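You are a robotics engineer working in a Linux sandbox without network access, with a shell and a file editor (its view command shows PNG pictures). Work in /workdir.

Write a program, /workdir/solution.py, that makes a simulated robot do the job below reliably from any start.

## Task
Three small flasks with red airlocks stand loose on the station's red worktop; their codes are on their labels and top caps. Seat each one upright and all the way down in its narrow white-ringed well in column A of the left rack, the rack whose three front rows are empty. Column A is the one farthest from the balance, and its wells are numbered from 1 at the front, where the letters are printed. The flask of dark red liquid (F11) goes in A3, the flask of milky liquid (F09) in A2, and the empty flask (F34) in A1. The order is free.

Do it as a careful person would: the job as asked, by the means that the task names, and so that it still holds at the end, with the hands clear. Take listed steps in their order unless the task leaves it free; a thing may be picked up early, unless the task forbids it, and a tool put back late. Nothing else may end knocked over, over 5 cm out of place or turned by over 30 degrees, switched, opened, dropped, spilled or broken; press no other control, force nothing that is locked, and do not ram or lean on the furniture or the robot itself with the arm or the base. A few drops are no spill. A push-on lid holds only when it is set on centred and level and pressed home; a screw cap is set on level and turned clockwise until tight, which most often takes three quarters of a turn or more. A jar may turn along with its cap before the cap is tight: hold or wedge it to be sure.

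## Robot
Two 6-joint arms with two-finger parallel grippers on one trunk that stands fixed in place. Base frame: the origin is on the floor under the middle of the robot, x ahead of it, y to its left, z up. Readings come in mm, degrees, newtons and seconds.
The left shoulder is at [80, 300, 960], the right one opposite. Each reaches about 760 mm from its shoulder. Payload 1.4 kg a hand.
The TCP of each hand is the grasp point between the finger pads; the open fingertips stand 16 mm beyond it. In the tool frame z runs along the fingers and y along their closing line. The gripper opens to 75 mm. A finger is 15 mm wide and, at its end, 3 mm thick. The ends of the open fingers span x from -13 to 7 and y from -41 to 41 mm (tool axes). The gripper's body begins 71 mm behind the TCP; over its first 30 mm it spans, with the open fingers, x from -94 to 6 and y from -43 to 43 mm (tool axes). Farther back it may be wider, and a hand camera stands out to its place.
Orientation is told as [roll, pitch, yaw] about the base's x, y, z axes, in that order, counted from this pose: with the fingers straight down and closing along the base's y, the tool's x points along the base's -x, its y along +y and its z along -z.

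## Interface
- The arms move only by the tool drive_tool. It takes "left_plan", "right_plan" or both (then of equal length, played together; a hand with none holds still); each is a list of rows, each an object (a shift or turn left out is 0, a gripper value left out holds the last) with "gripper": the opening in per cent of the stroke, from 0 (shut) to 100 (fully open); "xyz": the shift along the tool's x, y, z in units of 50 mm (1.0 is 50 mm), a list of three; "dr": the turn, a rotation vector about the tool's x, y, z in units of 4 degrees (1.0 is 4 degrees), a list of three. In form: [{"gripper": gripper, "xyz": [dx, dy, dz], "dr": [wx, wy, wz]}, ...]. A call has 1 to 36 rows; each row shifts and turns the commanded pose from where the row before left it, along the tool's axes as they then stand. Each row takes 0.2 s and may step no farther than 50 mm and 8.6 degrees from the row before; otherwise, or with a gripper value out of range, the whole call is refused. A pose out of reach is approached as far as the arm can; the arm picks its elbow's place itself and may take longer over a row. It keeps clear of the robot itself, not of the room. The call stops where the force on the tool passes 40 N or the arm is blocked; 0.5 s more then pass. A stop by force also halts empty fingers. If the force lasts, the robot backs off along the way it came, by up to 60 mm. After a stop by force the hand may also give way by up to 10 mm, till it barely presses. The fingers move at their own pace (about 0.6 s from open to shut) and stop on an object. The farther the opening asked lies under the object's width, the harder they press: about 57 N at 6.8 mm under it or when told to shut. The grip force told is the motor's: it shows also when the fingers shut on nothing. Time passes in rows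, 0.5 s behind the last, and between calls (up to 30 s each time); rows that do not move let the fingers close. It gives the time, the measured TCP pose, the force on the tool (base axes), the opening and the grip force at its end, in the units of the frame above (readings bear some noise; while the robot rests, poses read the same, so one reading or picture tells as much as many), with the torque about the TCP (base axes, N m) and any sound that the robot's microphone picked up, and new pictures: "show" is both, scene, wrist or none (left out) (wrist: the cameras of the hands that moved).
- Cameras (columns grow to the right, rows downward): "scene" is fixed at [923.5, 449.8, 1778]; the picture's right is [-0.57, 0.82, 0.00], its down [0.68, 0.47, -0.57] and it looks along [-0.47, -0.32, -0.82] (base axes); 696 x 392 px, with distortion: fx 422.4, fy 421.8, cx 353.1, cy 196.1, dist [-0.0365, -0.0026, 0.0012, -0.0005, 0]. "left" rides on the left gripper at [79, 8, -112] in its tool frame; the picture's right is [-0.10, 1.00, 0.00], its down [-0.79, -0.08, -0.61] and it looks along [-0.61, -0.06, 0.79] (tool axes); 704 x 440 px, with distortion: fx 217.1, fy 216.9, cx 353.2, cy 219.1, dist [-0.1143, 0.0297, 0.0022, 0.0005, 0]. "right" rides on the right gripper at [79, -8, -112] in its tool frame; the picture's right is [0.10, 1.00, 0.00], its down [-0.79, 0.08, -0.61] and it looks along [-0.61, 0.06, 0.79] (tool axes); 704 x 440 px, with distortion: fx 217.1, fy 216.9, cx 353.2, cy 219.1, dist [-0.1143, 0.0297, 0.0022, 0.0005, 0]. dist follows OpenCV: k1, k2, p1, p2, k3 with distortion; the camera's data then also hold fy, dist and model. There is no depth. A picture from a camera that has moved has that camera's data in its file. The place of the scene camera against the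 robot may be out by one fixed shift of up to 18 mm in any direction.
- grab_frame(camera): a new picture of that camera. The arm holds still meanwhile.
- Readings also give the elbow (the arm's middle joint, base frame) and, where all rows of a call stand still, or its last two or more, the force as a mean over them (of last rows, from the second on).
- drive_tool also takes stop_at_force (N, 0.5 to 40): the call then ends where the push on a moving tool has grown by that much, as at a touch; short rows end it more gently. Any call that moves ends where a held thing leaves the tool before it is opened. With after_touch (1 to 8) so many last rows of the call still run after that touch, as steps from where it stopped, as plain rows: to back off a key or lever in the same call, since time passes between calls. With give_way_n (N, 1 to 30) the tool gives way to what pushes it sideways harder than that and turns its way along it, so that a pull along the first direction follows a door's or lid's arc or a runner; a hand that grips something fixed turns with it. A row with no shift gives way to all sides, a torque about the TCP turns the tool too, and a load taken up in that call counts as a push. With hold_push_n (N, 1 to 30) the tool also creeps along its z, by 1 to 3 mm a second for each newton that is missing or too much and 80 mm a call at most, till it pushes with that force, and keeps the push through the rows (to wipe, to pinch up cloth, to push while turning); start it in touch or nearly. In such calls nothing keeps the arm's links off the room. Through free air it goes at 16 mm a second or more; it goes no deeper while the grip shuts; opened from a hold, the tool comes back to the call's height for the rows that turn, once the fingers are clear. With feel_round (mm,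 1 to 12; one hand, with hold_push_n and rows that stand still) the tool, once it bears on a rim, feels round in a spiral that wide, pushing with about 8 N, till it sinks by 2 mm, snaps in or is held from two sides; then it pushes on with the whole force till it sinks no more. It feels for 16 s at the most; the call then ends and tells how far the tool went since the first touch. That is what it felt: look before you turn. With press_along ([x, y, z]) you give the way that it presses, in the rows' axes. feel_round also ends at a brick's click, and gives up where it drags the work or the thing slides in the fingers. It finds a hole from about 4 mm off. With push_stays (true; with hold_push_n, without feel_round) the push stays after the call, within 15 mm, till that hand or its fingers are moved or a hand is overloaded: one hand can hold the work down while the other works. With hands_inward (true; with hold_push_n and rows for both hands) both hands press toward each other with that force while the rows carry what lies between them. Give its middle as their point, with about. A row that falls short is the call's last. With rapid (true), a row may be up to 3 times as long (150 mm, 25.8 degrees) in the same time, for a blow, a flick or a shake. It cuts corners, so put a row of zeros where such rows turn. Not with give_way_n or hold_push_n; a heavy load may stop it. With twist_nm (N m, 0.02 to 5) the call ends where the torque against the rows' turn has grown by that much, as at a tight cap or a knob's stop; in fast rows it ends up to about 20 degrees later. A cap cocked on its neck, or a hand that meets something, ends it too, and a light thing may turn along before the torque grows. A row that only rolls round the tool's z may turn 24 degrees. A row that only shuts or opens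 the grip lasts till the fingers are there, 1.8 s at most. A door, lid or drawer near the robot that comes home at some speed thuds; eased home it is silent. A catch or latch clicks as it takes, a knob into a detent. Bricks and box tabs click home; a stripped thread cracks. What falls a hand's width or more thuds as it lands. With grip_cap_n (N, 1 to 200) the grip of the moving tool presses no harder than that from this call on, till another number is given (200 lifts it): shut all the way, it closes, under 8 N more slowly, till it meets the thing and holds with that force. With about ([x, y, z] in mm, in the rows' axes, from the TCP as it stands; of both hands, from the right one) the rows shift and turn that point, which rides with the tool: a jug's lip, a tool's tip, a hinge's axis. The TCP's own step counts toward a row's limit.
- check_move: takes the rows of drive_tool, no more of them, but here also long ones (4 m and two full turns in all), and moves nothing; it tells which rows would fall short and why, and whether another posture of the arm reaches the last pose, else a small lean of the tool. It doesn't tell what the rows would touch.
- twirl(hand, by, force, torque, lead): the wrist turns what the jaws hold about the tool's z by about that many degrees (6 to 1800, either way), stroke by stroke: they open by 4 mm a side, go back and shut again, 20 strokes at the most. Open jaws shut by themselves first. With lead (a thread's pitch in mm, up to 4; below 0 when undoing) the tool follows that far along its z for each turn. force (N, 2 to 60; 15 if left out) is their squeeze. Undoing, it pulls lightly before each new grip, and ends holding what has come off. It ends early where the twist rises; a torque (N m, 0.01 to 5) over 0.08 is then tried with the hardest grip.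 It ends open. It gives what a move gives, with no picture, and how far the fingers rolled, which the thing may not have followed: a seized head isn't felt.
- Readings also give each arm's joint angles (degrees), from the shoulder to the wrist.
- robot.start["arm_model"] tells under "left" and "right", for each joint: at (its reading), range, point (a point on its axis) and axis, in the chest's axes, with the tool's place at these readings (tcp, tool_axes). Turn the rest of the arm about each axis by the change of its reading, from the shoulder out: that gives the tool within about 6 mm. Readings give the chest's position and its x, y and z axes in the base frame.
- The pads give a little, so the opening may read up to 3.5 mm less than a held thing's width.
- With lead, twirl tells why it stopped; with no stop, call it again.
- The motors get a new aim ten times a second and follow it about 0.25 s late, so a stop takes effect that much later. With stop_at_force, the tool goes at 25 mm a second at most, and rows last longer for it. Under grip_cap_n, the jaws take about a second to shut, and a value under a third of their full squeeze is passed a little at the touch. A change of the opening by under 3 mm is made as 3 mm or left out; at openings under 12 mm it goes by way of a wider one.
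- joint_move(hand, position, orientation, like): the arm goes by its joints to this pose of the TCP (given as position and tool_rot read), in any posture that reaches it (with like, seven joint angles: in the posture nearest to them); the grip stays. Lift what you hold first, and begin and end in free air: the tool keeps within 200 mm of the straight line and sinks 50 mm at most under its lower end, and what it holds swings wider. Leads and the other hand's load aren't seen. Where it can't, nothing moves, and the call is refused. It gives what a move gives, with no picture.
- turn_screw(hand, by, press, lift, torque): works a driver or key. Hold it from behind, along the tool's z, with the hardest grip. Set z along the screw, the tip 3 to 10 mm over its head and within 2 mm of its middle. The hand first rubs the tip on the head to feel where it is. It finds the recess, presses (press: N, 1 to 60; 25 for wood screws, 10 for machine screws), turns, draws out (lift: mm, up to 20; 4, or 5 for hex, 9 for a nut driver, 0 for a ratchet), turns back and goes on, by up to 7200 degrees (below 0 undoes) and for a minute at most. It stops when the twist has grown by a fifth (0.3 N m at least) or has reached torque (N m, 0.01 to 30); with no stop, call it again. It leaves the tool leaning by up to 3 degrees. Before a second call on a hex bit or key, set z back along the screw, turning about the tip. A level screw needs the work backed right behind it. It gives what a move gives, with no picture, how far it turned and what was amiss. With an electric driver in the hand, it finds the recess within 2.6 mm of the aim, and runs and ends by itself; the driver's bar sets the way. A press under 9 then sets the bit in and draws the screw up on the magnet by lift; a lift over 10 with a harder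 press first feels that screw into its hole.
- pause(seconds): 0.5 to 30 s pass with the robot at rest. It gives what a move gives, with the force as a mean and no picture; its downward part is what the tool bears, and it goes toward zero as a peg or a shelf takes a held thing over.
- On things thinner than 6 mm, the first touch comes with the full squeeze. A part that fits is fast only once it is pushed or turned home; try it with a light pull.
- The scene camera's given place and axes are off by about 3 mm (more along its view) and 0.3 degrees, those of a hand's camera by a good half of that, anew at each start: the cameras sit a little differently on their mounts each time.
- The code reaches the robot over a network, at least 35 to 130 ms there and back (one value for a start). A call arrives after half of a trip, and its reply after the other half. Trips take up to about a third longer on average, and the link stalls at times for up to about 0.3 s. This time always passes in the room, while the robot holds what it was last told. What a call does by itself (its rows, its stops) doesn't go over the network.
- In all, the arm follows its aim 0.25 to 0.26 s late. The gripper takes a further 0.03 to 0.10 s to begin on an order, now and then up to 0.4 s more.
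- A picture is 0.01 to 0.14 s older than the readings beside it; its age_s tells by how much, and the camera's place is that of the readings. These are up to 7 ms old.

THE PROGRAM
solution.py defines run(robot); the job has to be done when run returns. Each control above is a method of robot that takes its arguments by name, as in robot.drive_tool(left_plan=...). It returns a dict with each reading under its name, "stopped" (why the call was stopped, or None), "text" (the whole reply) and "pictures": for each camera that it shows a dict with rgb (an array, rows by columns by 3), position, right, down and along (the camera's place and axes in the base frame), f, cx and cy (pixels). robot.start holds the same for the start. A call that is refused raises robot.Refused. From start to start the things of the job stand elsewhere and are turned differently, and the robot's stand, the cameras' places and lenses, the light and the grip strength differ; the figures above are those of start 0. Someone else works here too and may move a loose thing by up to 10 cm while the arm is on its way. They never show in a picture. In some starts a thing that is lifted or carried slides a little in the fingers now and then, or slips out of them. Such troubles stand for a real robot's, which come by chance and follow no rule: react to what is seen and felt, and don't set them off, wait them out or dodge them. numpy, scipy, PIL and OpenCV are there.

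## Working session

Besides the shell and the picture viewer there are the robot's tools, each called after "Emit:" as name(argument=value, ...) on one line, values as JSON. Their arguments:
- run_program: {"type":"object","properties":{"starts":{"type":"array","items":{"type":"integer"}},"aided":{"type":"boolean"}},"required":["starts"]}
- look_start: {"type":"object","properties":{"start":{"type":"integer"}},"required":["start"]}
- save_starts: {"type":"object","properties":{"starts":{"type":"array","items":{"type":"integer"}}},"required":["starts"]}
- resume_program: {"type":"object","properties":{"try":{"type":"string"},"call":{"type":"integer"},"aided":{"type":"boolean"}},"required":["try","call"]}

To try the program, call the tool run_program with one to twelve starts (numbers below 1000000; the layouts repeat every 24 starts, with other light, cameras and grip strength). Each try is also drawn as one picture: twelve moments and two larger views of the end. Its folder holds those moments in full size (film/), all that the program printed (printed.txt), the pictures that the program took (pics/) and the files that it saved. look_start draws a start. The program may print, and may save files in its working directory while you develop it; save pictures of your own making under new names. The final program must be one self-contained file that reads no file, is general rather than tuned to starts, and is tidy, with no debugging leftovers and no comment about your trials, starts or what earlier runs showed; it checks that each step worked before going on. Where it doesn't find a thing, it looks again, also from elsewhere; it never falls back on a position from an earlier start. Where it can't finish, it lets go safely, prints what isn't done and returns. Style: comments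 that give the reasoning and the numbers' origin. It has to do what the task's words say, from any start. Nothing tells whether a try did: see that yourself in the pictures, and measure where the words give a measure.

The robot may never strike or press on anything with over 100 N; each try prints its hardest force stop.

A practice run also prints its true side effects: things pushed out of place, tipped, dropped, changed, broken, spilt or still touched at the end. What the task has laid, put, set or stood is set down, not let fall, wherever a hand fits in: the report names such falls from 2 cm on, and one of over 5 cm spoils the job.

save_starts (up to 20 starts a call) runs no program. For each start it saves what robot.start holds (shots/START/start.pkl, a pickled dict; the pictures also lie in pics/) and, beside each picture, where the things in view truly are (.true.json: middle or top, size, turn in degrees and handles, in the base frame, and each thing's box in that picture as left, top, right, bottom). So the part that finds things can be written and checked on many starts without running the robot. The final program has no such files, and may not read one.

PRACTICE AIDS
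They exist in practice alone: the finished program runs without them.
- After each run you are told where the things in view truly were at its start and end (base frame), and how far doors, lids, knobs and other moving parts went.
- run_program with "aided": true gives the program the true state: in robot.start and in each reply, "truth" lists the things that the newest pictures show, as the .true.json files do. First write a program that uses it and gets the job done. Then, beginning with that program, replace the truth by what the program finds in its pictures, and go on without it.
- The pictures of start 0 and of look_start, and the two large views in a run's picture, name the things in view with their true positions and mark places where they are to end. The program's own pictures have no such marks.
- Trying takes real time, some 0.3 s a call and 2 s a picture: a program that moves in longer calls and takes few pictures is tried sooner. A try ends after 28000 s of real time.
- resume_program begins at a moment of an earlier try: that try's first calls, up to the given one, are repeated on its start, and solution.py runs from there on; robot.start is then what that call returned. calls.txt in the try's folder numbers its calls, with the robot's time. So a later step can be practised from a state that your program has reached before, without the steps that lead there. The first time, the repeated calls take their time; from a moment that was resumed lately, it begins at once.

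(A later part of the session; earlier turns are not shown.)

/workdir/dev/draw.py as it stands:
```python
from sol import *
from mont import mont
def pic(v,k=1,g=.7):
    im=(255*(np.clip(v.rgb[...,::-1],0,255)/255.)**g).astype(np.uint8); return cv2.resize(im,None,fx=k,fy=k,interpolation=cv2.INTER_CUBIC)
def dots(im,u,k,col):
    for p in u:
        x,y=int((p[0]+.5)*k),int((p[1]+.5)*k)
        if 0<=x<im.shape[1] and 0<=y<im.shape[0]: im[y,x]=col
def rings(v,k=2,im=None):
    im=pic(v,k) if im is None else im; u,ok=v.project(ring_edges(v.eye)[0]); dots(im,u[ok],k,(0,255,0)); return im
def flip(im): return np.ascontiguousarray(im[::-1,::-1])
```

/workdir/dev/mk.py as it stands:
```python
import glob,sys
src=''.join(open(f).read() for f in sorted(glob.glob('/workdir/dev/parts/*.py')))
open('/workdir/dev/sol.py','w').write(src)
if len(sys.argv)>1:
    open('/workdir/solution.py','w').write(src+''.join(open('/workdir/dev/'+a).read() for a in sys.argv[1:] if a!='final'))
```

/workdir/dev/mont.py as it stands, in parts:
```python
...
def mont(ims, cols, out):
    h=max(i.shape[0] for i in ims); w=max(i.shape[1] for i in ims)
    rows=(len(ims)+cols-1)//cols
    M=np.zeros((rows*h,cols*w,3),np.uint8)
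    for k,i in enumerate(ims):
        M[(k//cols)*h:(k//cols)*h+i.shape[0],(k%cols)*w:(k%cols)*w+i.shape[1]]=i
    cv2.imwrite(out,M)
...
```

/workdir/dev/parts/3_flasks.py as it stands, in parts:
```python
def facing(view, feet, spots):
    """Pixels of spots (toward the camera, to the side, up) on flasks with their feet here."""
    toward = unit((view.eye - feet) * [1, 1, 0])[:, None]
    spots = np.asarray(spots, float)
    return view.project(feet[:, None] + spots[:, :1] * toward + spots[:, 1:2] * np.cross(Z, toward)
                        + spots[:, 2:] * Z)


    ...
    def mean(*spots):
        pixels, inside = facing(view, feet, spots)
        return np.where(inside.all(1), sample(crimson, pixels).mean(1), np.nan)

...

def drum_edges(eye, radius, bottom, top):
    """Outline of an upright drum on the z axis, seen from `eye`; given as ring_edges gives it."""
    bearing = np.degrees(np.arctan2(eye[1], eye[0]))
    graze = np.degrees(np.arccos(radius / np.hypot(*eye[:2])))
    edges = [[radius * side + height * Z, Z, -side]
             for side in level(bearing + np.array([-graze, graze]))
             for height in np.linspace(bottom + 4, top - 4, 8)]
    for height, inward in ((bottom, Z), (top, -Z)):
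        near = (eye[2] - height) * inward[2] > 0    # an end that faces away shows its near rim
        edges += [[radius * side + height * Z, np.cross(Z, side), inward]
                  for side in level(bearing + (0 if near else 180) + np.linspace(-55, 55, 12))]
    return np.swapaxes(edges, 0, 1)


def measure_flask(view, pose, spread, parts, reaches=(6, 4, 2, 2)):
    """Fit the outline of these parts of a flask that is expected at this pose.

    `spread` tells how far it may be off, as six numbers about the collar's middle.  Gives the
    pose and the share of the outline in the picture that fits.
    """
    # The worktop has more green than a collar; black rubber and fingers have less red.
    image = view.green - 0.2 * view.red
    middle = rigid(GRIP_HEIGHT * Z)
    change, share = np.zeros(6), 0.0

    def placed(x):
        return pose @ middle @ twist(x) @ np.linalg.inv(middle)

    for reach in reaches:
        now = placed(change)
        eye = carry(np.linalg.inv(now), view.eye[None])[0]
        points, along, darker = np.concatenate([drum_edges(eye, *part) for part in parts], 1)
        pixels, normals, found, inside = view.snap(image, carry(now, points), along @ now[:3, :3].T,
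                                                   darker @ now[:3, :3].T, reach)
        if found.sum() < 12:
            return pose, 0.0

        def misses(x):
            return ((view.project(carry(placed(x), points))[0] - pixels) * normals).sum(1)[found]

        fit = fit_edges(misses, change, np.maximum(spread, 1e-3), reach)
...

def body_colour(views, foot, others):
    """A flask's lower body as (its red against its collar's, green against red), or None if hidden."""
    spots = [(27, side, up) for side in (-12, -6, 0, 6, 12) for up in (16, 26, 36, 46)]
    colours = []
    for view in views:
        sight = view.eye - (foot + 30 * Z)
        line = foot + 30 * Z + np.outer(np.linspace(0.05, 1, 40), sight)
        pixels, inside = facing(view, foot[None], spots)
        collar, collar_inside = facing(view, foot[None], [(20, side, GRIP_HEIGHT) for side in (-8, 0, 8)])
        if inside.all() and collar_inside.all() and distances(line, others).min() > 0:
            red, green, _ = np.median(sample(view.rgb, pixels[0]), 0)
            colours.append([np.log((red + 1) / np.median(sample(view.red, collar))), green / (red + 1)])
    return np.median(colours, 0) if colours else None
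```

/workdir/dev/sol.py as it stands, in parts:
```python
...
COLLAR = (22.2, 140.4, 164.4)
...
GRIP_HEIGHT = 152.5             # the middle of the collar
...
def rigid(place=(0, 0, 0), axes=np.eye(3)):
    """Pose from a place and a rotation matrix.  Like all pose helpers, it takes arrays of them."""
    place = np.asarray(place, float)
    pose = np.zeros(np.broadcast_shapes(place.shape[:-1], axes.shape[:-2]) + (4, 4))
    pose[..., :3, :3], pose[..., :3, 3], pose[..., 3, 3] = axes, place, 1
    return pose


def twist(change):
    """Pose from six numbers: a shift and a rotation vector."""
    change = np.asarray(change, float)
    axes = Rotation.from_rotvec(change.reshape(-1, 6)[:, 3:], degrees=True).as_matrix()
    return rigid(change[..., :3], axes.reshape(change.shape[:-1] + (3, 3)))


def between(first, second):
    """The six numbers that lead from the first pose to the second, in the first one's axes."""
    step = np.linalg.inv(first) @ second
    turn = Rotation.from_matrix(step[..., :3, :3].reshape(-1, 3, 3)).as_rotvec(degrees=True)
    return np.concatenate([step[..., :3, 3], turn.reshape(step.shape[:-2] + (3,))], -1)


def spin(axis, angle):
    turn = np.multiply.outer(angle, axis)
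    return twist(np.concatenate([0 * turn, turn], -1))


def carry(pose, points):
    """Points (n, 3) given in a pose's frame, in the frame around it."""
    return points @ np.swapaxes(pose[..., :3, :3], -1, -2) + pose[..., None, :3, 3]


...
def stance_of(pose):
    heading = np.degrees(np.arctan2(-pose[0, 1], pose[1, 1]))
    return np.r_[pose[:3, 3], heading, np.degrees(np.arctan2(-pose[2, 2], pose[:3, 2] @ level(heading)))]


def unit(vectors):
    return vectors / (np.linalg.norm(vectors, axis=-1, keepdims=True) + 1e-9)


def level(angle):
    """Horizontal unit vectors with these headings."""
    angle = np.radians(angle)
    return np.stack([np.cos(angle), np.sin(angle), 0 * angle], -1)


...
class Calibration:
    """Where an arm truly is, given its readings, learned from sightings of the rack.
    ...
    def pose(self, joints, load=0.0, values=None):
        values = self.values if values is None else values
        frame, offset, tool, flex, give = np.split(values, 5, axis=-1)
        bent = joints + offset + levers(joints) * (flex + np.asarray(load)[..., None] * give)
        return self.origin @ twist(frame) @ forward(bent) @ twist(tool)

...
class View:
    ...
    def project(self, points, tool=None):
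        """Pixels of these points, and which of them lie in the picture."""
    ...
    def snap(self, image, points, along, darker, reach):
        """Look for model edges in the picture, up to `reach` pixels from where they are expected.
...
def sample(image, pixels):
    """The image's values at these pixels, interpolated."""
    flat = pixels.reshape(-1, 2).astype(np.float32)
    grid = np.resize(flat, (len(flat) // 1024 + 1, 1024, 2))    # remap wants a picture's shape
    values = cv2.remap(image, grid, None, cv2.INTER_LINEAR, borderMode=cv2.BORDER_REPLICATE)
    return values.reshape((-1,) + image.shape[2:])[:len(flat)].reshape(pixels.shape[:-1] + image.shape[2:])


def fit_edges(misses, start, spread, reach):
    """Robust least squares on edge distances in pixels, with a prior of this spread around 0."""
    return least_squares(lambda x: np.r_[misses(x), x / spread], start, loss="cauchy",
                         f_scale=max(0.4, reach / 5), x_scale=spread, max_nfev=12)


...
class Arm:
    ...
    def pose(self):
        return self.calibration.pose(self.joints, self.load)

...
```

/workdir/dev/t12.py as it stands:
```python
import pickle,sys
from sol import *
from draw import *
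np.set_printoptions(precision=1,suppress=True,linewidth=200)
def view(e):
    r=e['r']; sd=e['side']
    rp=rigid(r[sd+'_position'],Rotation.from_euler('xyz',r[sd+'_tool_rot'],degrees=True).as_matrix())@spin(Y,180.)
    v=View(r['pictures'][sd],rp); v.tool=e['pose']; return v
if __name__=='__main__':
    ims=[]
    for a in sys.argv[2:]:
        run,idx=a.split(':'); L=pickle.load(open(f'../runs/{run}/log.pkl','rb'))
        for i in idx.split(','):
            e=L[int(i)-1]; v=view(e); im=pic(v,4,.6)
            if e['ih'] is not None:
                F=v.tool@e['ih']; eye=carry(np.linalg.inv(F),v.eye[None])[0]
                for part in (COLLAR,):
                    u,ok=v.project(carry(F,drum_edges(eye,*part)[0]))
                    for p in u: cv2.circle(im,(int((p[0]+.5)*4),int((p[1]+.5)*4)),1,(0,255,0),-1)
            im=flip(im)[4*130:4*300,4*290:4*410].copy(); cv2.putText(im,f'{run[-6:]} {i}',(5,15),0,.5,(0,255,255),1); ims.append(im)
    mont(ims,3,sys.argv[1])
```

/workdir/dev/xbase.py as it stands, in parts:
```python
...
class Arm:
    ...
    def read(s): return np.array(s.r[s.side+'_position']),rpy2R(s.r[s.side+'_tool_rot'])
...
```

```bash
cd /workdir/dev; python - <<'EOF'
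p='parts/3_flasks.py'; s=open(p).read()
i=s.index('def drum_edges'); j=s.index('def body_colour')
s=s[:i]+'''def drum_edges(eye, radius, bottom, top):
    """Outline of an upright drum on the z axis, seen from `eye`; given as ring_edges gives it."""
    bearing = np.degrees(np.arctan2(eye[1], eye[0]))
    graze = np.degrees(np.arccos(radius / np.hypot(*eye[:2])))
    edges = [[radius * side + height * Z, Z, -side]
             for side in level(bearing + np.array([-graze, graze]))
             for height in np.linspace(bottom + 4, top - 4, 8)]
    # A top that is seen from above is crimson up to its far rim; an underside looks grey.
    for height, inward, rim in ((bottom, Z, 0), (top, -Z, 180 if eye[2] > top else 0)):
        edges += [[radius * side + height * Z, np.cross(Z, side), inward]
                  for side in level(bearing + rim + np.linspace(-55, 55, 12))]
    return np.swapaxes(edges, 0, 1)


def measure_flask(view, pose, spread, parts):
    """Fit the outline of these crimson parts of a flask that is expected at this pose.

    `spread` tells how far it may be off, as six numbers about the collar's middle.  Gives the
    pose and the share of the outline that fits.
    """
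    middle = rigid(GRIP_HEIGHT * Z)
    change, share = np.zeros(6), 0.0

    def placed(x):
        return pose @ middle @ twist(x) @ np.linalg.inv(middle)

    # The hue finds the right edges, but too far in; the distance from the collar's own colour
    # then places them truly.
    image = -500 * np.clip(view.crimson, 0.28, 0.45)
    for reach in (10, 6, 3, 2, 2):
        now = placed(change)
        if reach == 2:
            pixels, _ = facing(view, now[None, :3, 3], [(18, side, GRIP_HEIGHT) for side in range(-12, 13, 4)])
            image = np.linalg.norm(view.rgb - np.median(sample(view.rgb, pixels[0]), 0), axis=2)
        eye = carry(np.linalg.inv(now), view.eye[None])[0]
        points, along, inward = np.concatenate([drum_edges(eye, *part) for part in parts], 1)
        pixels, normals, found, _ = view.snap(image, carry(now, points), along @ now[:3, :3].T,
                                              inward @ now[:3, :3].T, reach)
        found &= sample(view.crimson, pixels + 3 * normals) > 0.35
        if found.sum() < 12:
            return pose, 0.0

        def misses(x):
            return ((view.project(carry(placed(x), points))[0] - pixels) * normals).sum(1)[found]

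        fit = fit_edges(misses, change, np.maximum(spread, 1e-3), reach)
        change, share = fit.x, (np.abs(fit.fun[:-6]) < 1).sum() / len(points)
    return placed(change), share


'''+s[j:]
open(p,'w').write(s)
EOF
python mk.py; cat > t13.py <<'EOF'
import pickle,sys,glob
from t12 import *
ims=[]
for f in sorted(glob.glob(sys.argv[1]+'/log.pkl')):
    L=pickle.load(open(f,'rb')); print(f)
    for i,e in enumerate(L):
        if 'take' not in e['tag'] and 'check' not in e['tag'] or 'true' not in e or not e['true']: continue
        v=view(e); 
        nxt=L[min(i+1,len(L)-1)]; c=Calibration(nxt['origin']); c.values=nxt['values']; v.tool=c.pose(e['q'],e['load'])
        foot,ax,_=min(e['true'],key=lambda t:np.linalg.norm(t[0]+152*Z-v.tool[:3,3]+[0,0,0]))
        h=stance_of(v.tool)[3]; H=spin(Z,h); x=unit(np.cross(level(h+90),ax)); T=rigid(foot,np.array([x,np.cross(ax,x),ax]).T)
        out=[]
        for d in ((0,0,0),(4,-3,3),(-4,3,-3)):
            P,sh=measure_flask(v,T@rigid(d),[6,6,6,0,0,0],(COLLAR,)); out.append(f'{between(T,P)[:3]} {sh:.2f}')
        print(i+1,e['tag'][5:],'d%.0f'%np.linalg.norm(foot+152*Z-v.eye),*out)
EOF
python t13.py '../runs/014_start[013]'
```

```text
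../runs/014_start0/log.pkl
19 take d194 [ 0.2 -0.3  0.7] 0.47 [ 0.4 -0.3  0.6] 0.50 [-4.  3. -3.] 0.00
22 take d155 [11.6 -0.3 -3.3] 0.45 [11.7 -0.3 -3.2] 0.50 [12.2 -0.2 -3.3] 0.53
25 take d133 [-0.  0.  0.] 0.00 [ 4. -3.  3.] 0.00 [-4.  3. -3.] 0.00
29 take/check_hold d135 [-0. -0.  0.] 0.00 [13.8 -3.9 -0. ] 0.38 [-4.  3. -3.] 0.00
31 take/check_hold d134 [-0.  0.  0.] 0.00 [ 4. -3.  3.] 0.00 [-4.  3. -3.] 0.00
34 insert/check_hold d138 [-0.  0.  0.] 0.00 [ 4. -3.  3.] 0.00 [-0.9  0.6 -0.3] 0.33
41 insert/check_hold d136 [ 0. -0.  0.] 0.00 [12.8 -4.1 -1.1] 0.33 [-4.  3. -3.] 0.00
58 take d215 [ 1.3 -0.6  0.6] 0.30 [ 1.1 -0.6  0.8] 0.38 [-4.  3. -3.] 0.00
61 take d170 [0.4 0.9 0.9] 0.57 [0.5 0.9 0.8] 0.55 [ 0.5  0.8 -8.3] 0.33
64 take d141 [0.4 0.7 0.3] 0.57 [ 4. -3.  3.] 0.00 [-4.  3. -3.] 0.00
70 take/check_hold d135 [ 0.  0. -0.] 0.00 [ 4. -3.  3.] 0.00 [-4.  3. -3.] 0.00
72 take/check_hold d139 [-0.  0.  0.] 0.00 [ 4. -3.  3.] 0.00 [-4.  3. -3.] 0.00
75 insert/check_hold d140 [-0.  0.  0.] 0.00 [ 4. -3.  3.] 0.00 [-4.  3. -3.] 0.00
83 insert/check_hold d137 [ 0. -0.  0.] 0.00 [ 4. -3.  3.] 0.00 [-4.  3. -3.] 0.00
100 take d219 [ 0.1 -1.   1.2] 0.53 [ 0.3 -1.1  1. ] 0.55 [ 0.  -1.   1.3] 0.55
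103 take d167 [-0.6  0.6  1.1] 0.57 [-0.7  0.6  1.2] 0.60 [-1.   0.5 -8.7] 0.33
106 take d134 [-1.6  0.5  1. ] 0.65 [ 4. -3.  3.] 0.00 [-4.  3. -3.] 0.00
110 take/check_hold d139 [-0. -0.  0.] 0.00 [ 4. -3.  3.] 0.00 [-4.  3. -3.] 0.00
112 take/check_hold d136 [-5.4 -1.9  0.4] 0.33 [ 4. -3.  3.] 0.00 [-5.7 -1.9  0.4] 0.42
115 insert/check_hold d140 [ 0. -0. -0.] 0.00 [ 4. -3.  3.] 0.00 [-4.  3. -3.] 0.00
121 insert/check_hold d141 [0. 0. 0.] 0.00 [ 4. -3.  3.] 0.00 [-4.  3. -3.] 0.00
../runs/014_start1/log.pkl
20 take d197 [ 0. -0.  0.] 0.00 [ 4. -3.  3.] 0.00 [-4.  3. -3.] 0.00
23 take d154 [ 4.6 -0.6 -1.9] 0.42 [ 5.1 -0.7 -1.9] 0.45 [ 6.2 -0.9 -2.1] 0.55
26 take d136 [0. 0. 0.] 0.00 [ 4. -3.  3.] 0.00 [-4.  3. -3.] 0.00
34 take/check_hold d138 [-0. -0.  0.] 0.00 [ 4. -3.  3.] 0.00 [-4.  3. -3.] 0.00
36 take/check_hold d137 [-0.  0. -0.] 0.00 [ 4. -3.  3.] 0.00 [-4.  3. -3.] 0.00
39 insert/check_hold d141 [ 0. -0.  0.] 0.00 [ 4. -3.  3.] 0.00 [-4.  3. -3.] 0.00
45 insert/check_hold d142 [ 0.  0. -0.] 0.00 [ 4. -3.  3.] 0.00 [-4.  3. -3.] 0.00
61 take d220 [ 0.4 -1.   1.3] 0.50 [ 0.9 -1.   0.9] 0.53 [ 1.2 -1.1  0.7] 0.60
64 take d166 [ 0.5 -0.6  0.6] 0.45 [ 4. -3.  3.] 0.00 [-4.  3. -3.] 0.00
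67 take d133 [0. 0. 0.] 0.00 [ 4. -3.  3.] 0.00 [-4.  3. -3.] 0.00
71 take/check_hold d138 [ 0. -0.  0.] 0.00 [ 4. -3.  3.] 0.00 [-4.  3. -3.] 0.00
73 take/check_hold d137 [ 0. -0.  0.] 0.00 [ 4. -3.  3.] 0.00 [-4.  3. -3.] 0.00
76 insert/check_hold d139 [ 0. -0.  0.] 0.00 [ 4. -3.  3.] 0.00 [-4.  3. -3.] 0.00
82 insert/check_hold d143 [0. 0. 0.] 0.00 [ 4. -3.  3.] 0.00 [-4.  3. -3.] 0.00
98 take d195 [ 1.4 -0.4  0.1] 0.53 [ 1.4 -0.4  0.1] 0.50 [-4.  3. -3.] 0.00
101 take d159 [10.6 -1.2 -3.8] 0.53 [10.8 -1.2 -3.8] 0.57 [10.8 -1.2 -3.8] 0.55
108 take d137 [0. 0. 0.] 0.00 [ 4. -3.  3.] 0.00 [-4.  3. -3.] 0.00
112 take/check_hold d138 [-0.  0. -0.] 0.00 [ 4. -3.  3.] 0.00 [-4.  3. -3.] 0.00
114 take/check_hold d140 [0. 0. 0.] 0.00 [ 4. -3.  3.] 0.00 [-4.  3. -3.] 0.00
117 insert/check_hold d137 [0. 0. 0.] 0.00 [ 4. -3.  3.] 0.00 [-4.  3. -3.] 0.00
125 insert/check_hold d139 [0. 0. 0.] 0.00 [ 4. -3.  3.] 0.00 [-4.  3. -3.] 0.00
../runs/014_start3/log.pkl
18 take d198 [0. 0. 0.] 0.00 [ 4. -3.  3.] 0.00 [-4.  3. -3.] 0.00
21 take d153 [0. 0. 0.] 0.00 [ 4. -3.  3.] 0.00 [-4.  3. -3.] 0.00
24 take d133 [0. 0. 0.] 0.00 [ 4. -3.  3.] 0.00 [-4.  3. -3.] 0.00
28 take/check_hold d134 [0. 0. 0.] 0.00 [ 4. -3.  3.] 0.00 [-4.  3. -3.] 0.00
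30 take/check_hold d133 [ 0.  0. -0.] 0.00 [ 4. -3.  3.] 0.00 [-4.  3. -3.] 0.00
33 insert/check_hold d143 [0. 0. 0.] 0.00 [ 4. -3.  3.] 0.00 [-4.  3. -3.] 0.00
38 insert/check_hold d144 [0. 0. 0.] 0.00 [ 4. -3.  3.] 0.00 [-4.  3. -3.] 0.00
44 insert/check_hold d143 [-0.  0.  0.] 0.00 [11.  -0.9  0.7] 0.28 [-4.  3. -3.] 0.00
61 take d207 [ 2.5 -0.5  0.3] 0.42 [ 3.6 -0.6 -0.5] 0.45 [-4.  3. -3.] 0.00
75 take d206 [ 4.8 -0.2 -2.1] 0.40 [ 3.7 -0.3 -1.3] 0.38 [-4.  3. -3.] 0.00
78 take d164 [ 0. -0.  0.] 0.00 [ 4. -3.  3.] 0.00 [-4.  3. -3.] 0.00
81 take d135 [-0.  0.  0.] 0.00 [ 4. -3.  3.] 0.00 [-4.  3. -3.] 0.00
85 take/check_hold d135 [-0.  0.  0.] 0.00 [ 4. -3.  3.] 0.00 [-4.  3. -3.] 0.00
87 take/check_hold d136 [ 0.  0. -0.] 0.00 [ 4. -3.  3.] 0.00 [-4.  3. -3.] 0.00
90 insert/check_hold d138 [-0.  0. -0.] 0.00 [ 4. -3.  3.] 0.00 [-4.  3. -3.] 0.00
97 insert/check_hold d143 [0. 0. 0.] 0.00 [ 4. -3.  3.] 0.00 [-4.  3. -3.] 0.00
```

```bash
cd /workdir/dev; cat > t14.py <<'EOF'
from t12 import *
ims=[]
for run,i in (('014_start0',22),('014_start0',25),('014_start1',67),('014_start3',90)):
    e=pickle.load(open(f'../runs/{run}/log.pkl','rb'))[i-1]; v=view(e)
    crop=lambda a:cv2.resize(np.ascontiguousarray(a[::-1,::-1][175:285,295:415]),None,fx=3,fy=3,interpolation=cv2.INTER_NEAREST)
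    ims.append(crop(pic(v,1,.6))); ims.append(crop(cv2.applyColorMap(np.uint8(np.clip(v.crimson/.7,0,1)*255),cv2.COLORMAP_JET)))
    a=v.rgb[::-1,::-1]; print(a[232,305:400:3].round().astype(int).T, '\n',(100*v.crimson[::-1,::-1][232,305:400:3]).round())
mont(ims,4,'a.png')
EOF
python t14.py
```

```text
[[122 124 122 120 112  95  94  92  81  54  49  58  60  61  54  71  87 123 142 129 130 129 131 131 132 134 136 136 134 136 136 138]
 [120 120 119 117 109  86  78  75  72  47  45  52  55  56  49  66  82 115 135 123 123 124 125 125 126 128 131 130 129 131 130 134]
 [115 117 114 111 102  81  72  73  68  46  42  50  53  53  47  63  78 112 130 117 118 118 119 119 119 122 125 125 123 125 126 127]] 
 [-1. -0. -1. -1. -1.  1.  5.  6.  3.  4.  1.  3.  1.  1.  1.  1.  1.  1.  1.  0.  0. -1. -0. -0. -0. -0. -0.  0. -0. -0.  1. -1.]
[[119 119 119 106  29  34  30  32  33  35  33  32  33  34  34  34  35  34  34  32  35  35  36  37  36  40  39  33 129 130 135 134]
 [115 117 118 103  11   8   2   4   4   6   5   3   5   5   5   5   7   5   4   3   6   7   6   6   3  10  11  12 122 125 130 130]
 [112 114 114 101  10   9   3   3   5   7   4   4   4   5   5   5   5   5   5   2   6   7   6   6   4  10  11  12 117 119 124 123]] 
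 [ 0. -0. -1.  0. 29. 47. 69. 55. 59. 53. 55. 62. 57. 54. 57. 54. 49. 56. 60. 64. 51. 51. 55. 52. 66. 44. 40. 31.  1.  0. -0. -0.]
[[ 63  71  72  52  33  37  36  36  39  41  43  42  40  41  38  38  39  42  42  37  38  37  36  39  38  33  39  69 123 123 126 124]
 [ 58  66  66  40   5   9   6   9   7   9   9   7   7   9   5   6   6   9   9   6   7   7   6   7   8   6  20  52  95  93  94  93]
 [ 56  63  62  37   6   9   8   9   8   8   9   7   7   8   5   5   7  10   9   6   7   7   6   7   9   7  19  51  91  87  89  87]] 
 [ 2.  1.  1.  7. 58. 46. 56. 45. 55. 45. 49. 56. 53. 47. 59. 52. 55. 49. 49. 54. 51. 51. 54. 52. 49. 50. 20.  8.  7.  8.  9.  8.]
[[ 49  13  13  13  28  31  35  37  39  36  42  41  42  44  46  46  46  46  44  44  45  44  43  42  42  43  37  46  20  41 118 124]
 [ 47  10   9   7  12   8   7   6   9   5   7   6   8   5   8   7   6   6   6   5   7   7   7   7   7  12  12  31  12  37 116 123]
 [ 48  10   9   8  13   8   7   6   9   6   8   6   8   7   8   7   7   6   5   6   9   7   7   8   7  13  12  32  12  36 117 124]] 
 [ 2.  8. 10. 19. 27. 44. 47. 54. 46. 60. 56. 57. 52. 63. 54. 58. 62. 60. 59. 62. 58. 56. 55. 55. 53. 41. 38. 14. 16.  3.  1.  1.]
```

View /workdir/dev/a.png

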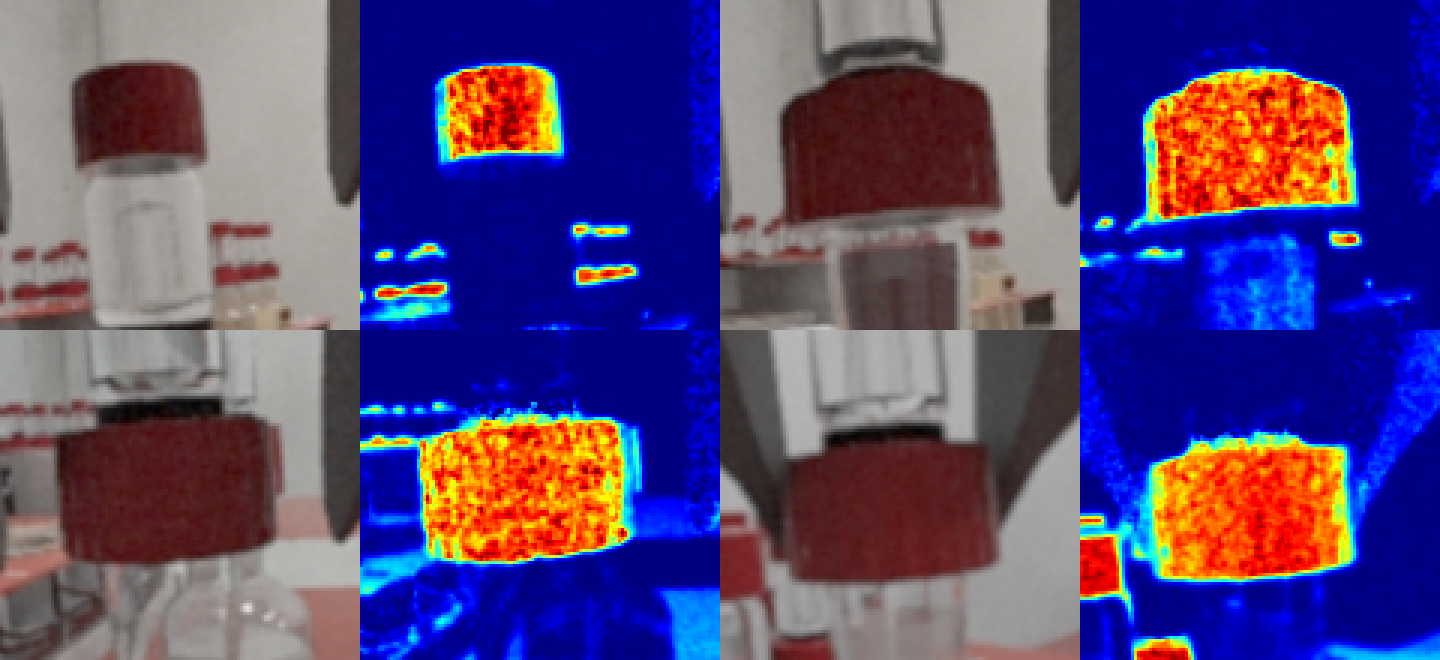

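```bash
cd /workdir/dev; python - <<'EOF'
p='parts/3_flasks.py'; s=open(p).read()
s=s.replace('''    image = -500 * np.clip(view.crimson, 0.28, 0.45)
    for reach in (10, 6, 3, 2, 2):
        now = placed(change)
        if reach == 2:
''','''    image, fade = -300 * np.clip(cv2.GaussianBlur(view.crimson, (0, 0), 0.8), 0.15, 0.42), 1.2
    for reach in (10, 5, 3, 2, 2):
        now = placed(change)
        if reach == 3:
            fade = 0
''').replace('''[drum_edges(eye, *part) for part in parts], 1)''','''[drum_edges(eye, radius - fade, bottom, top)
                                                for radius, bottom, top in parts], 1)''').replace('''        found &= sample(view.crimson, pixels + 3 * normals) > 0.35
''','')
open(p,'w').write(s)
EOF
python mk.py; python t13.py '../runs/014_start[013]'
```

```text
../runs/014_start0/log.pkl
19 take d194 [-0.2 -0.4  0.9] 0.53 [-0.2 -0.4  0.9] 0.53 [-0.2 -0.3  1. ] 0.57
22 take d155 [ 2.6  1.4 -0.5] 0.65 [ 2.6  1.4 -0.5] 0.68 [ 2.7  1.4 -0.6] 0.62
25 take d133 [-0.2  1.1 -1.2] 0.60 [ 0.   1.  -1.2] 0.65 [-0.8  1.3 -1.3] 0.55
29 take/check_hold d135 [-2.3 -1.1 -2.1] 0.42 [-2.3 -1.1 -2.1] 0.50 [-3.2 -0.3 -2.2] 0.28
31 take/check_hold d134 [-2.1 -0.4  0.7] 0.53 [-2.3 -0.4  0.6] 0.42 [-4.   1.3  0.5] 0.30
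34 insert/check_hold d138 [-5.2 -2.1 -0.8] 0.28 [-4.6 -2.1 -0.7] 0.38 [-4.6  0.2 -0.7] 0.42
41 insert/check_hold d136 [-8.6  1.2 -3.6] 0.35 [-7.1  0.8 -3.5] 0.42 [-5.9 -0.8 -3.5] 0.25
58 take d215 [ 0.  0. -0.] 0.00 [-10.1   0.7   8.7] 0.42 [-4.8 -1.1  6.4] 0.30
61 take d170 [0.5 0.9 0.7] 0.70 [0.6 0.9 0.7] 0.68 [0.6 0.9 0.7] 0.68
64 take d141 [-0.8  0.9  0.5] 0.55 [-0.1  0.7  0.5] 0.62 [-2.   1.1  0.6] 0.60
70 take/check_hold d135 [-2.5  0.2 -0.2] 0.55 [-2.4  0.  -0.2] 0.50 [-2.4  0.1 -0.2] 0.50
72 take/check_hold d139 [-4.2  1.1  0.5] 0.57 [-4.1  1.   0.5] 0.57 [-4.   1.1  0.5] 0.50
75 insert/check_hold d140 [-5.3  0.4 -0.4] 0.50 [-5.5  2.4 -0.4] 0.50 [-5.4  2.4 -0.4] 0.47
83 insert/check_hold d137 [-3.6 -0.6 -0.9] 0.57 [-3.6 -0.5 -0.9] 0.57 [-3.8 -0.5 -0.9] 0.53
100 take d219 [ 0.6 -1.1  0.7] 0.60 [ 0.1 -1.   1.3] 0.55 [ 0.7 -1.   0.5] 0.57
103 take d167 [-0.6  0.6  1.1] 0.72 [-0.8  0.6  1.3] 0.62 [-4.  3. -3.] 0.00
106 take d134 [-1.8  0.6  1.1] 0.68 [-1.9  0.6  1.1] 0.68 [-3.8  1.1  1.2] 0.62
110 take/check_hold d139 [-5.6  0.2  1. ] 0.62 [-5.6 -0.2  0.9] 0.45 [-5.5  0.2  1. ] 0.55
112 take/check_hold d136 [-4.5  0.3  0.3] 0.50 [-5.1  0.1  0.4] 0.42 [-4.9  0.3  0.3] 0.42
115 insert/check_hold d140 [-5.6  0.8  0.7] 0.53 [-6.   0.6  0.8] 0.50 [-5.8  0.7  0.7] 0.55
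121 insert/check_hold d141 [-4.5 -0.1  0.3] 0.55 [-4.8 -0.3  0.3] 0.42 [-4.3  0.3  0.3] 0.50
../runs/014_start1/log.pkl
20 take d197 [1.6 0.7 0.7] 0.62 [1.8 0.7 0.6] 0.65 [ 0.6  0.7 -6.7] 0.33
23 take d154 [ 0.8  0.2 -1.1] 0.50 [ 1.1  0.2 -1.1] 0.55 [ 1.   0.2 -1.2] 0.55
26 take d136 [-0.5  0.3 -2.4] 0.62 [-0.6  0.3 -2.4] 0.70 [-1.1  0.4 -2.5] 0.57
34 take/check_hold d138 [-2.  -0.4 -3.2] 0.47 [-2.1 -0.5 -3.2] 0.47 [-2.1 -0.4 -3.2] 0.47
36 take/check_hold d137 [-1.7  1.  -0.6] 0.50 [-1.7  1.  -0.6] 0.53 [-2.   1.  -0.7] 0.53
39 insert/check_hold d141 [ 0. -0.  0.] 0.00 [ 4. -3.  3.] 0.00 [-5.4 -0.4 -3.3] 0.35
45 insert/check_hold d142 [-10.6  -1.7  -5.6] 0.30 [ 4. -3.  3.] 0.00 [-8.  -1.2 -4.6] 0.30
61 take d220 [ 1.1 -1.   0.7] 0.55 [ 1.5 -1.1  0.5] 0.55 [ 1.2 -1.   0.6] 0.57
64 take d166 [-0.2 -0.4  1. ] 0.47 [-0.4 -0.4  1.2] 0.47 [-0.2 -0.5 -7.5] 0.33
67 take d133 [-5.9 -0.7  0.5] 0.53 [-5.9 -0.7  0.5] 0.68 [-5.8 -0.7  0.5] 0.68
71 take/check_hold d138 [-5.9  1.9  0.7] 0.47 [-5.8  1.9  0.6] 0.35 [-6.8  2.   0.8] 0.30
73 take/check_hold d137 [ 0. -0.  0.] 0.00 [-4.5 -0.4  1.3] 0.42 [-5.   1.4  1.3] 0.40
76 insert/check_hold d139 [-6.3 -1.1  0.3] 0.50 [-6.4 -0.9  0.4] 0.57 [-6.4 -0.8  0.4] 0.53
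82 insert/check_hold d143 [-4.4 -0.8  0.2] 0.45 [-4.5 -0.9  0.3] 0.55 [-4.4 -0.7  0.2] 0.50
98 take d195 [-0. -0.  0.] 0.00 [ 4. -3.  3.] 0.00 [-4.  3. -3.] 0.00
101 take d159 [-1.3  1.1  1. ] 0.57 [-1.2  1.1  0.9] 0.65 [-2.6  1.2 -3.8] 0.33
108 take d137 [-0.8 -0.2 -0.2] 0.65 [-0.7 -0.2 -0.2] 0.65 [-1.  -0.1 -0.2] 0.62
112 take/check_hold d138 [-1.4  0.6 -1. ] 0.45 [ 4.2 -0.6  0.5] 0.42 [-4.5  1.4 -1. ] 0.47
114 take/check_hold d140 [-4.1 -1.2 -0.2] 0.45 [ 4.1 -0.4 -0.6] 0.35 [-5.5  1.7 -0.4] 0.50
117 insert/check_hold d137 [-3.2 -1.2  0.3] 0.45 [-3.3 -1.2  0.2] 0.45 [-3.  -1.3  0.2] 0.40
125 insert/check_hold d139 [-2.8  0.1 -0.8] 0.53 [-2.5 -2.2 -0.8] 0.53 [-2.6  0.1 -0.8] 0.47
../runs/014_start3/log.pkl
18 take d198 [0. 0. 0.] 0.00 [ 4.3 -7.7  2.4] 0.45 [-4.  3. -3.] 0.00
21 take d153 [0. 0. 0.] 0.00 [ 4.8 -9.2  1.1] 0.47 [-4.  3. -3.] 0.00
24 take d133 [  3.2 -10.5   1. ] 0.62 [  2.8 -10.4   0.9] 0.62 [  2.5 -10.4   0.8] 0.62
28 take/check_hold d134 [0. 0. 0.] 0.00 [  1.2 -10.   -0.6] 0.40 [-4.  3. -3.] 0.00
30 take/check_hold d133 [ 0.7 -8.8  1.4] 0.40 [ 0.9 -9.   1.4] 0.38 [-4.  3. -3.] 0.00
33 insert/check_hold d143 [0. 0. 0.] 0.00 [ 2.6 -7.8  2.3] 0.28 [-4.  3. -3.] 0.00
38 insert/check_hold d144 [-7.8 -1.  -4.1] 0.35 [ 4. -3.  3.] 0.00 [-8.5 -1.1 -4.4] 0.35
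44 insert/check_hold d143 [-0.  0.  0.] 0.00 [ 4. -3.  3.] 0.00 [-4.  3. -3.] 0.00
61 take d207 [ 2.9 -0.5  0. ] 0.45 [ 3.4 -0.6 -0.3] 0.50 [-4.  3. -3.] 0.00
75 take d206 [ 0.9 -0.2  0.9] 0.38 [ 0.8 -0.2  0.9] 0.40 [ 0.9 -0.2  0.8] 0.47
78 take d164 [1.5 1.4 0.1] 0.40 [1.7 1.3 0. ] 0.40 [1.5 1.3 0.1] 0.38
81 take d135 [ 1.4  1.2 -0.4] 0.53 [ 1.5  1.1 -0.4] 0.60 [ 1.3  1.1 -0.4] 0.60
85 take/check_hold d135 [-2.7  0.8 -0.4] 0.35 [-3.3  0.6 -0.3] 0.38 [-4.  3. -3.] 0.00
87 take/check_hold d136 [-0.8  1.   0.1] 0.47 [-0.8  1.   0.1] 0.47 [ 4.6  1.5 -0.8] 0.35
90 insert/check_hold d138 [-3.1  1.5 -1.1] 0.38 [-2.8  1.4 -1.1] 0.42 [-3.1  1.5 -1.1] 0.38
97 insert/check_hold d143 [-2.9  0.7 -0.9] 0.42 [-4.2  3.1 -1. ] 0.40 [-3.2  0.8 -0.9] 0.42
```

```bash
cd /workdir/dev; python - <<'EOF'
p='parts/3_flasks.py'; s=open(p).read()
i=s.index('def drum_edges'); j=s.index('def body_colour')
s=s[:i]+'''def drum_outline(eye, radius, bottom, top):
    """Outline of an upright drum on the z axis, seen from `eye`: points, and the way inward."""
    bearing = np.degrees(np.arctan2(eye[1], eye[0]))
    graze = np.degrees(np.arccos(radius / np.hypot(*eye[:2])))
    edges = [[radius * side + height * Z, -side]
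             for side in level(bearing + np.array([-graze, graze]))
             for height in np.linspace(bottom + 3, top - 3, 10)]
    # A top that is seen from above is crimson up to its far rim; an underside looks grey.
    for height, inward, rim in ((bottom, Z, 0), (top, -Z, 180 if eye[2] > top else 0)):
        edges += [[radius * side + height * Z, inward] for side in level(bearing + rim + np.linspace(-60, 60, 12))]
    return np.swapaxes(edges, 0, 1)


def measure_flask(view, pose, reach, parts):
    """Fit the outline of these crimson parts of a flask that is expected at this pose.

    It is looked for within `reach` along the pose's three axes.  Gives the pose found and how
    much more crimson the outline's inside is than its outside: about 0.4 for a true fit.
    """
    eye = carry(np.linalg.inv(pose), view.eye[None])[0]
    points, inward = np.concatenate([drum_outline(eye, *part) for part in parts], 1)
    pixel = np.linalg.norm(points - eye, axis=1, keepdims=True) / view.focal[0]
    # The hue tells the right edges from others, but it fades before the glossy sides end.  The
    # step in brightness places them.
    brightness = np.sqrt(view.green + 4)
    best, reach = np.zeros(3), np.asarray(reach, float)
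    for span, step in ((reach, 1.0), (np.minimum(reach, 0.9), 0.3)):
        shifts = best + np.array(list(itertools.product(*(np.arange(-half, half + 0.01, step) for half in span))))

        def inside(image, depth):
            return sample(image, view.project(carry(pose, points + depth * pixel * inward + shifts[:, None]))[0])

        hue = (np.minimum(inside(view.crimson, 4), 0.5) - np.maximum(inside(view.crimson, -2), 0)).mean(1)
        edge = np.abs(inside(brightness, 1) - inside(brightness, -1)).mean(1)
        index = np.argmax(hue * 6 + edge)
        best = shifts[index]
    return pose @ rigid(best), hue[index]


'''+s[j:]
open(p,'w').write(s)
p='t13.py'; s=open(p).read(); s=s.replace('[6,6,6,0,0,0]','[8,8,8]').replace("((0,0,0),(4,-3,3),(-4,3,-3))","((0.3,0.4,0.1),(4,-3,3))"); open(p,'w').write(s)
EOF
python mk.py; time python t13.py '../runs/014_start[013]'
```

```text
../runs/014_start0/log.pkl
19 take d194 [ 3.2 -0.6 -0.5] 0.33 [ 4.  -0.7 -1. ] 0.34
22 take d155 [ 7.6  1.4 -1.9] 0.40 [ 5.9  1.3 -1.3] 0.40
25 take d133 [ 2.9  0.7 -0.6] 0.39 [ 2.9  0.7 -0.7] 0.40
29 take/check_hold d135 [ 1.4 -2.3 -1.2] 0.26 [ 1.4 -2.3 -1.3] 0.27
31 take/check_hold d134 [ 2.4 -1.3  1.8] 0.28 [ 3.1 -1.4  2. ] 0.30
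34 insert/check_hold d138 [-4.4  0.4 -0.9] 0.31 [-4.9  0.3 -1. ] 0.31
41 insert/check_hold d136 [-4.4  0.1 -2.9] 0.27 [-3.7 -0.3 -2.7] 0.28
58 take d215 [ 7.7 -0.6 -3.3] 0.19 [ 7.6 -0.7 -3.3] 0.19
61 take d170 [ 3.7  0.7 -0.3] 0.30 [ 3.9  0.7 -0.6] 0.30
64 take d141 [3.4 0.4 0.4] 0.41 [1.9 0.7 0.7] 0.42
70 take/check_hold d135 [ 1.  -0.3 -0.2] 0.32 [ 1.  -0.3 -0. ] 0.33
72 take/check_hold d139 [-0.6  0.7  0.7] 0.35 [-1.1  0.7  0.7] 0.35
75 insert/check_hold d140 [-1.8  0.1 -0.2] 0.35 [-1.6 -0.  -0.3] 0.35
83 insert/check_hold d137 [-0.8 -0.9 -0.6] 0.33 [-0.6 -1.  -0.7] 0.34
100 take d219 [ 4.3 -1.3 -1.6] 0.21 [ 5.1 -1.3 -2.4] 0.21
103 take d167 [ 3.   0.4 -0.6] 0.21 [ 3.7  0.3 -1. ] 0.21
106 take d134 [0.6 0.4 0.8] 0.39 [0.9 0.4 0.7] 0.40
110 take/check_hold d139 [-3.7  0.7  1.1] 0.32 [-2.1  0.   0.7] 0.33
112 take/check_hold d136 [-1.1 -0.2  0.1] 0.34 [-0.3  0.  -0. ] 0.34
115 insert/check_hold d140 [-2.3  0.8  0.4] 0.37 [-1.6  1.   0.3] 0.37
121 insert/check_hold d141 [-2.   0.7  0.1] 0.35 [-1.   0.3  0. ] 0.36
../runs/014_start1/log.pkl
20 take d197 [ 8.2  0.4 -2.5] 0.37 [ 8.1  0.3 -2.4] 0.37
23 take d154 [ 2.6  0.1 -0.9] 0.40 [ 2.1  0.  -0.7] 0.40
26 take d136 [ 2.2  0.1 -1.3] 0.44 [ 2.1  0.3 -1.3] 0.44
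34 take/check_hold d138 [ 1.7 -0.9 -1.9] 0.28 [ 1.7 -0.7 -2. ] 0.29
36 take/check_hold d137 [2.  0.7 0.8] 0.31 [2.7 0.7 1. ] 0.31
39 insert/check_hold d141 [-3.7 -0.9 -3.2] 0.33 [-3.4 -1.  -3. ] 0.33
45 insert/check_hold d142 [ 0.3  0.1 -1.9] 0.27 [-0.3  0.3 -2.3] 0.28
61 take d220 [ 6.6 -1.6 -3.2] 0.25 [ 4.9 -1.3 -1.9] 0.25
64 take d166 [ 3.2 -0.6 -0.5] 0.26 [ 5.4 -1.  -1.7] 0.27
67 take d133 [-3.  -0.9  0.4] 0.34 [-2.6 -1.   0.3] 0.34
71 take/check_hold d138 [-2.   1.4  0.1] 0.31 [-1. -0.  0.] 0.30
73 take/check_hold d137 [-1.4 -0.6  1.1] 0.29 [-1.6 -0.3  1. ] 0.29
76 insert/check_hold d139 [-3.3 -2.3  0.1] 0.34 [-3.3 -2.3  0. ] 0.34
82 insert/check_hold d143 [-2.4 -0.9  0.1] 0.38 [-2. -1.  0.] 0.38
98 take d195 [ 3.9 -0.3 -1.2] 0.20 [ 4.4 -0.3 -1.4] 0.20
101 take d159 [ 3.4  0.7 -0.6] 0.30 [ 2.9  0.7 -0.3] 0.30
108 take d137 [ 2.7 -0.3  0.1] 0.36 [ 2.3 -0.3 -0. ] 0.36
112 take/check_hold d138 [ 2.3 -1.3 -0.6] 0.32 [ 1.9 -1.3 -0.7] 0.32
114 take/check_hold d140 [-2.7  1.4 -0.2] 0.28 [ 0.7 -1.   0. ] 0.28
117 insert/check_hold d137 [-0.1 -1.6  0.4] 0.33 [ 0.9 -3.3  0.3] 0.33
125 insert/check_hold d139 [ 2.  -2.3 -0.6] 0.35 [ 1.1 -0.7 -0.7] 0.35
../runs/014_start3/log.pkl
18 take d198 [ 9.2 -8.2  0.5] 0.36 [10.6 -8.3  0. ] 0.36
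21 take d153 [ 3.2 -8.5  2.4] 0.39 [ 6.9 -9.3  1.7] 0.40
24 take d133 [-4.8 -7.9 -1.3] 0.28 [  6.6 -10.7   2.3] 0.43
28 take/check_hold d134 [ 1.2 -8.5 -0.9] 0.29 [  3.3 -10.   -0. ] 0.31
30 take/check_hold d133 [ 3.2 -8.5  2.1] 0.34 [ 4.4 -9.   2.7] 0.35
33 insert/check_hold d143 [-6.1 -7.3 -2.9] 0.31 [-4.9 -7.3 -2.3] 0.32
38 insert/check_hold d144 [-4.6 -1.6 -3.2] 0.32 [-4.6 -1.4 -3.3] 0.32
44 insert/check_hold d143 [ 1.3 -0.9 -0.9] 0.31 [ 1.  -0.7 -1. ] 0.32
61 take d207 [ 8.2 -0.9 -3.5] 0.23 [ 8.7 -1.  -3.7] 0.23
75 take d206 [ 7.9 -0.3 -4.2] 0.24 [ 9.3 -0.4 -5. ] 0.23
78 take d164 [ 5.2  1.4 -1.5] 0.26 [12.6  0.3 -5.6] 0.28
81 take d135 [ 3.2  1.1 -0.2] 0.31 [ 3.9  1.  -0.3] 0.31
85 take/check_hold d135 [ 0.2  0.4 -0.2] 0.26 [-2.7  3.   0. ] 0.27
87 take/check_hold d136 [1.  0.7 0.1] 0.30 [ 2.   0.7 -0. ] 0.31
90 insert/check_hold d138 [-0.8  1.1 -1.2] 0.33 [-0.1  1.  -1.3] 0.33
97 insert/check_hold d143 [ 1.9  0.4 -1.2] 0.34 [ 0.6  0.7 -1. ] 0.34
real	0m10.745s
user	0m9.649s
sys	0m1.450s
```

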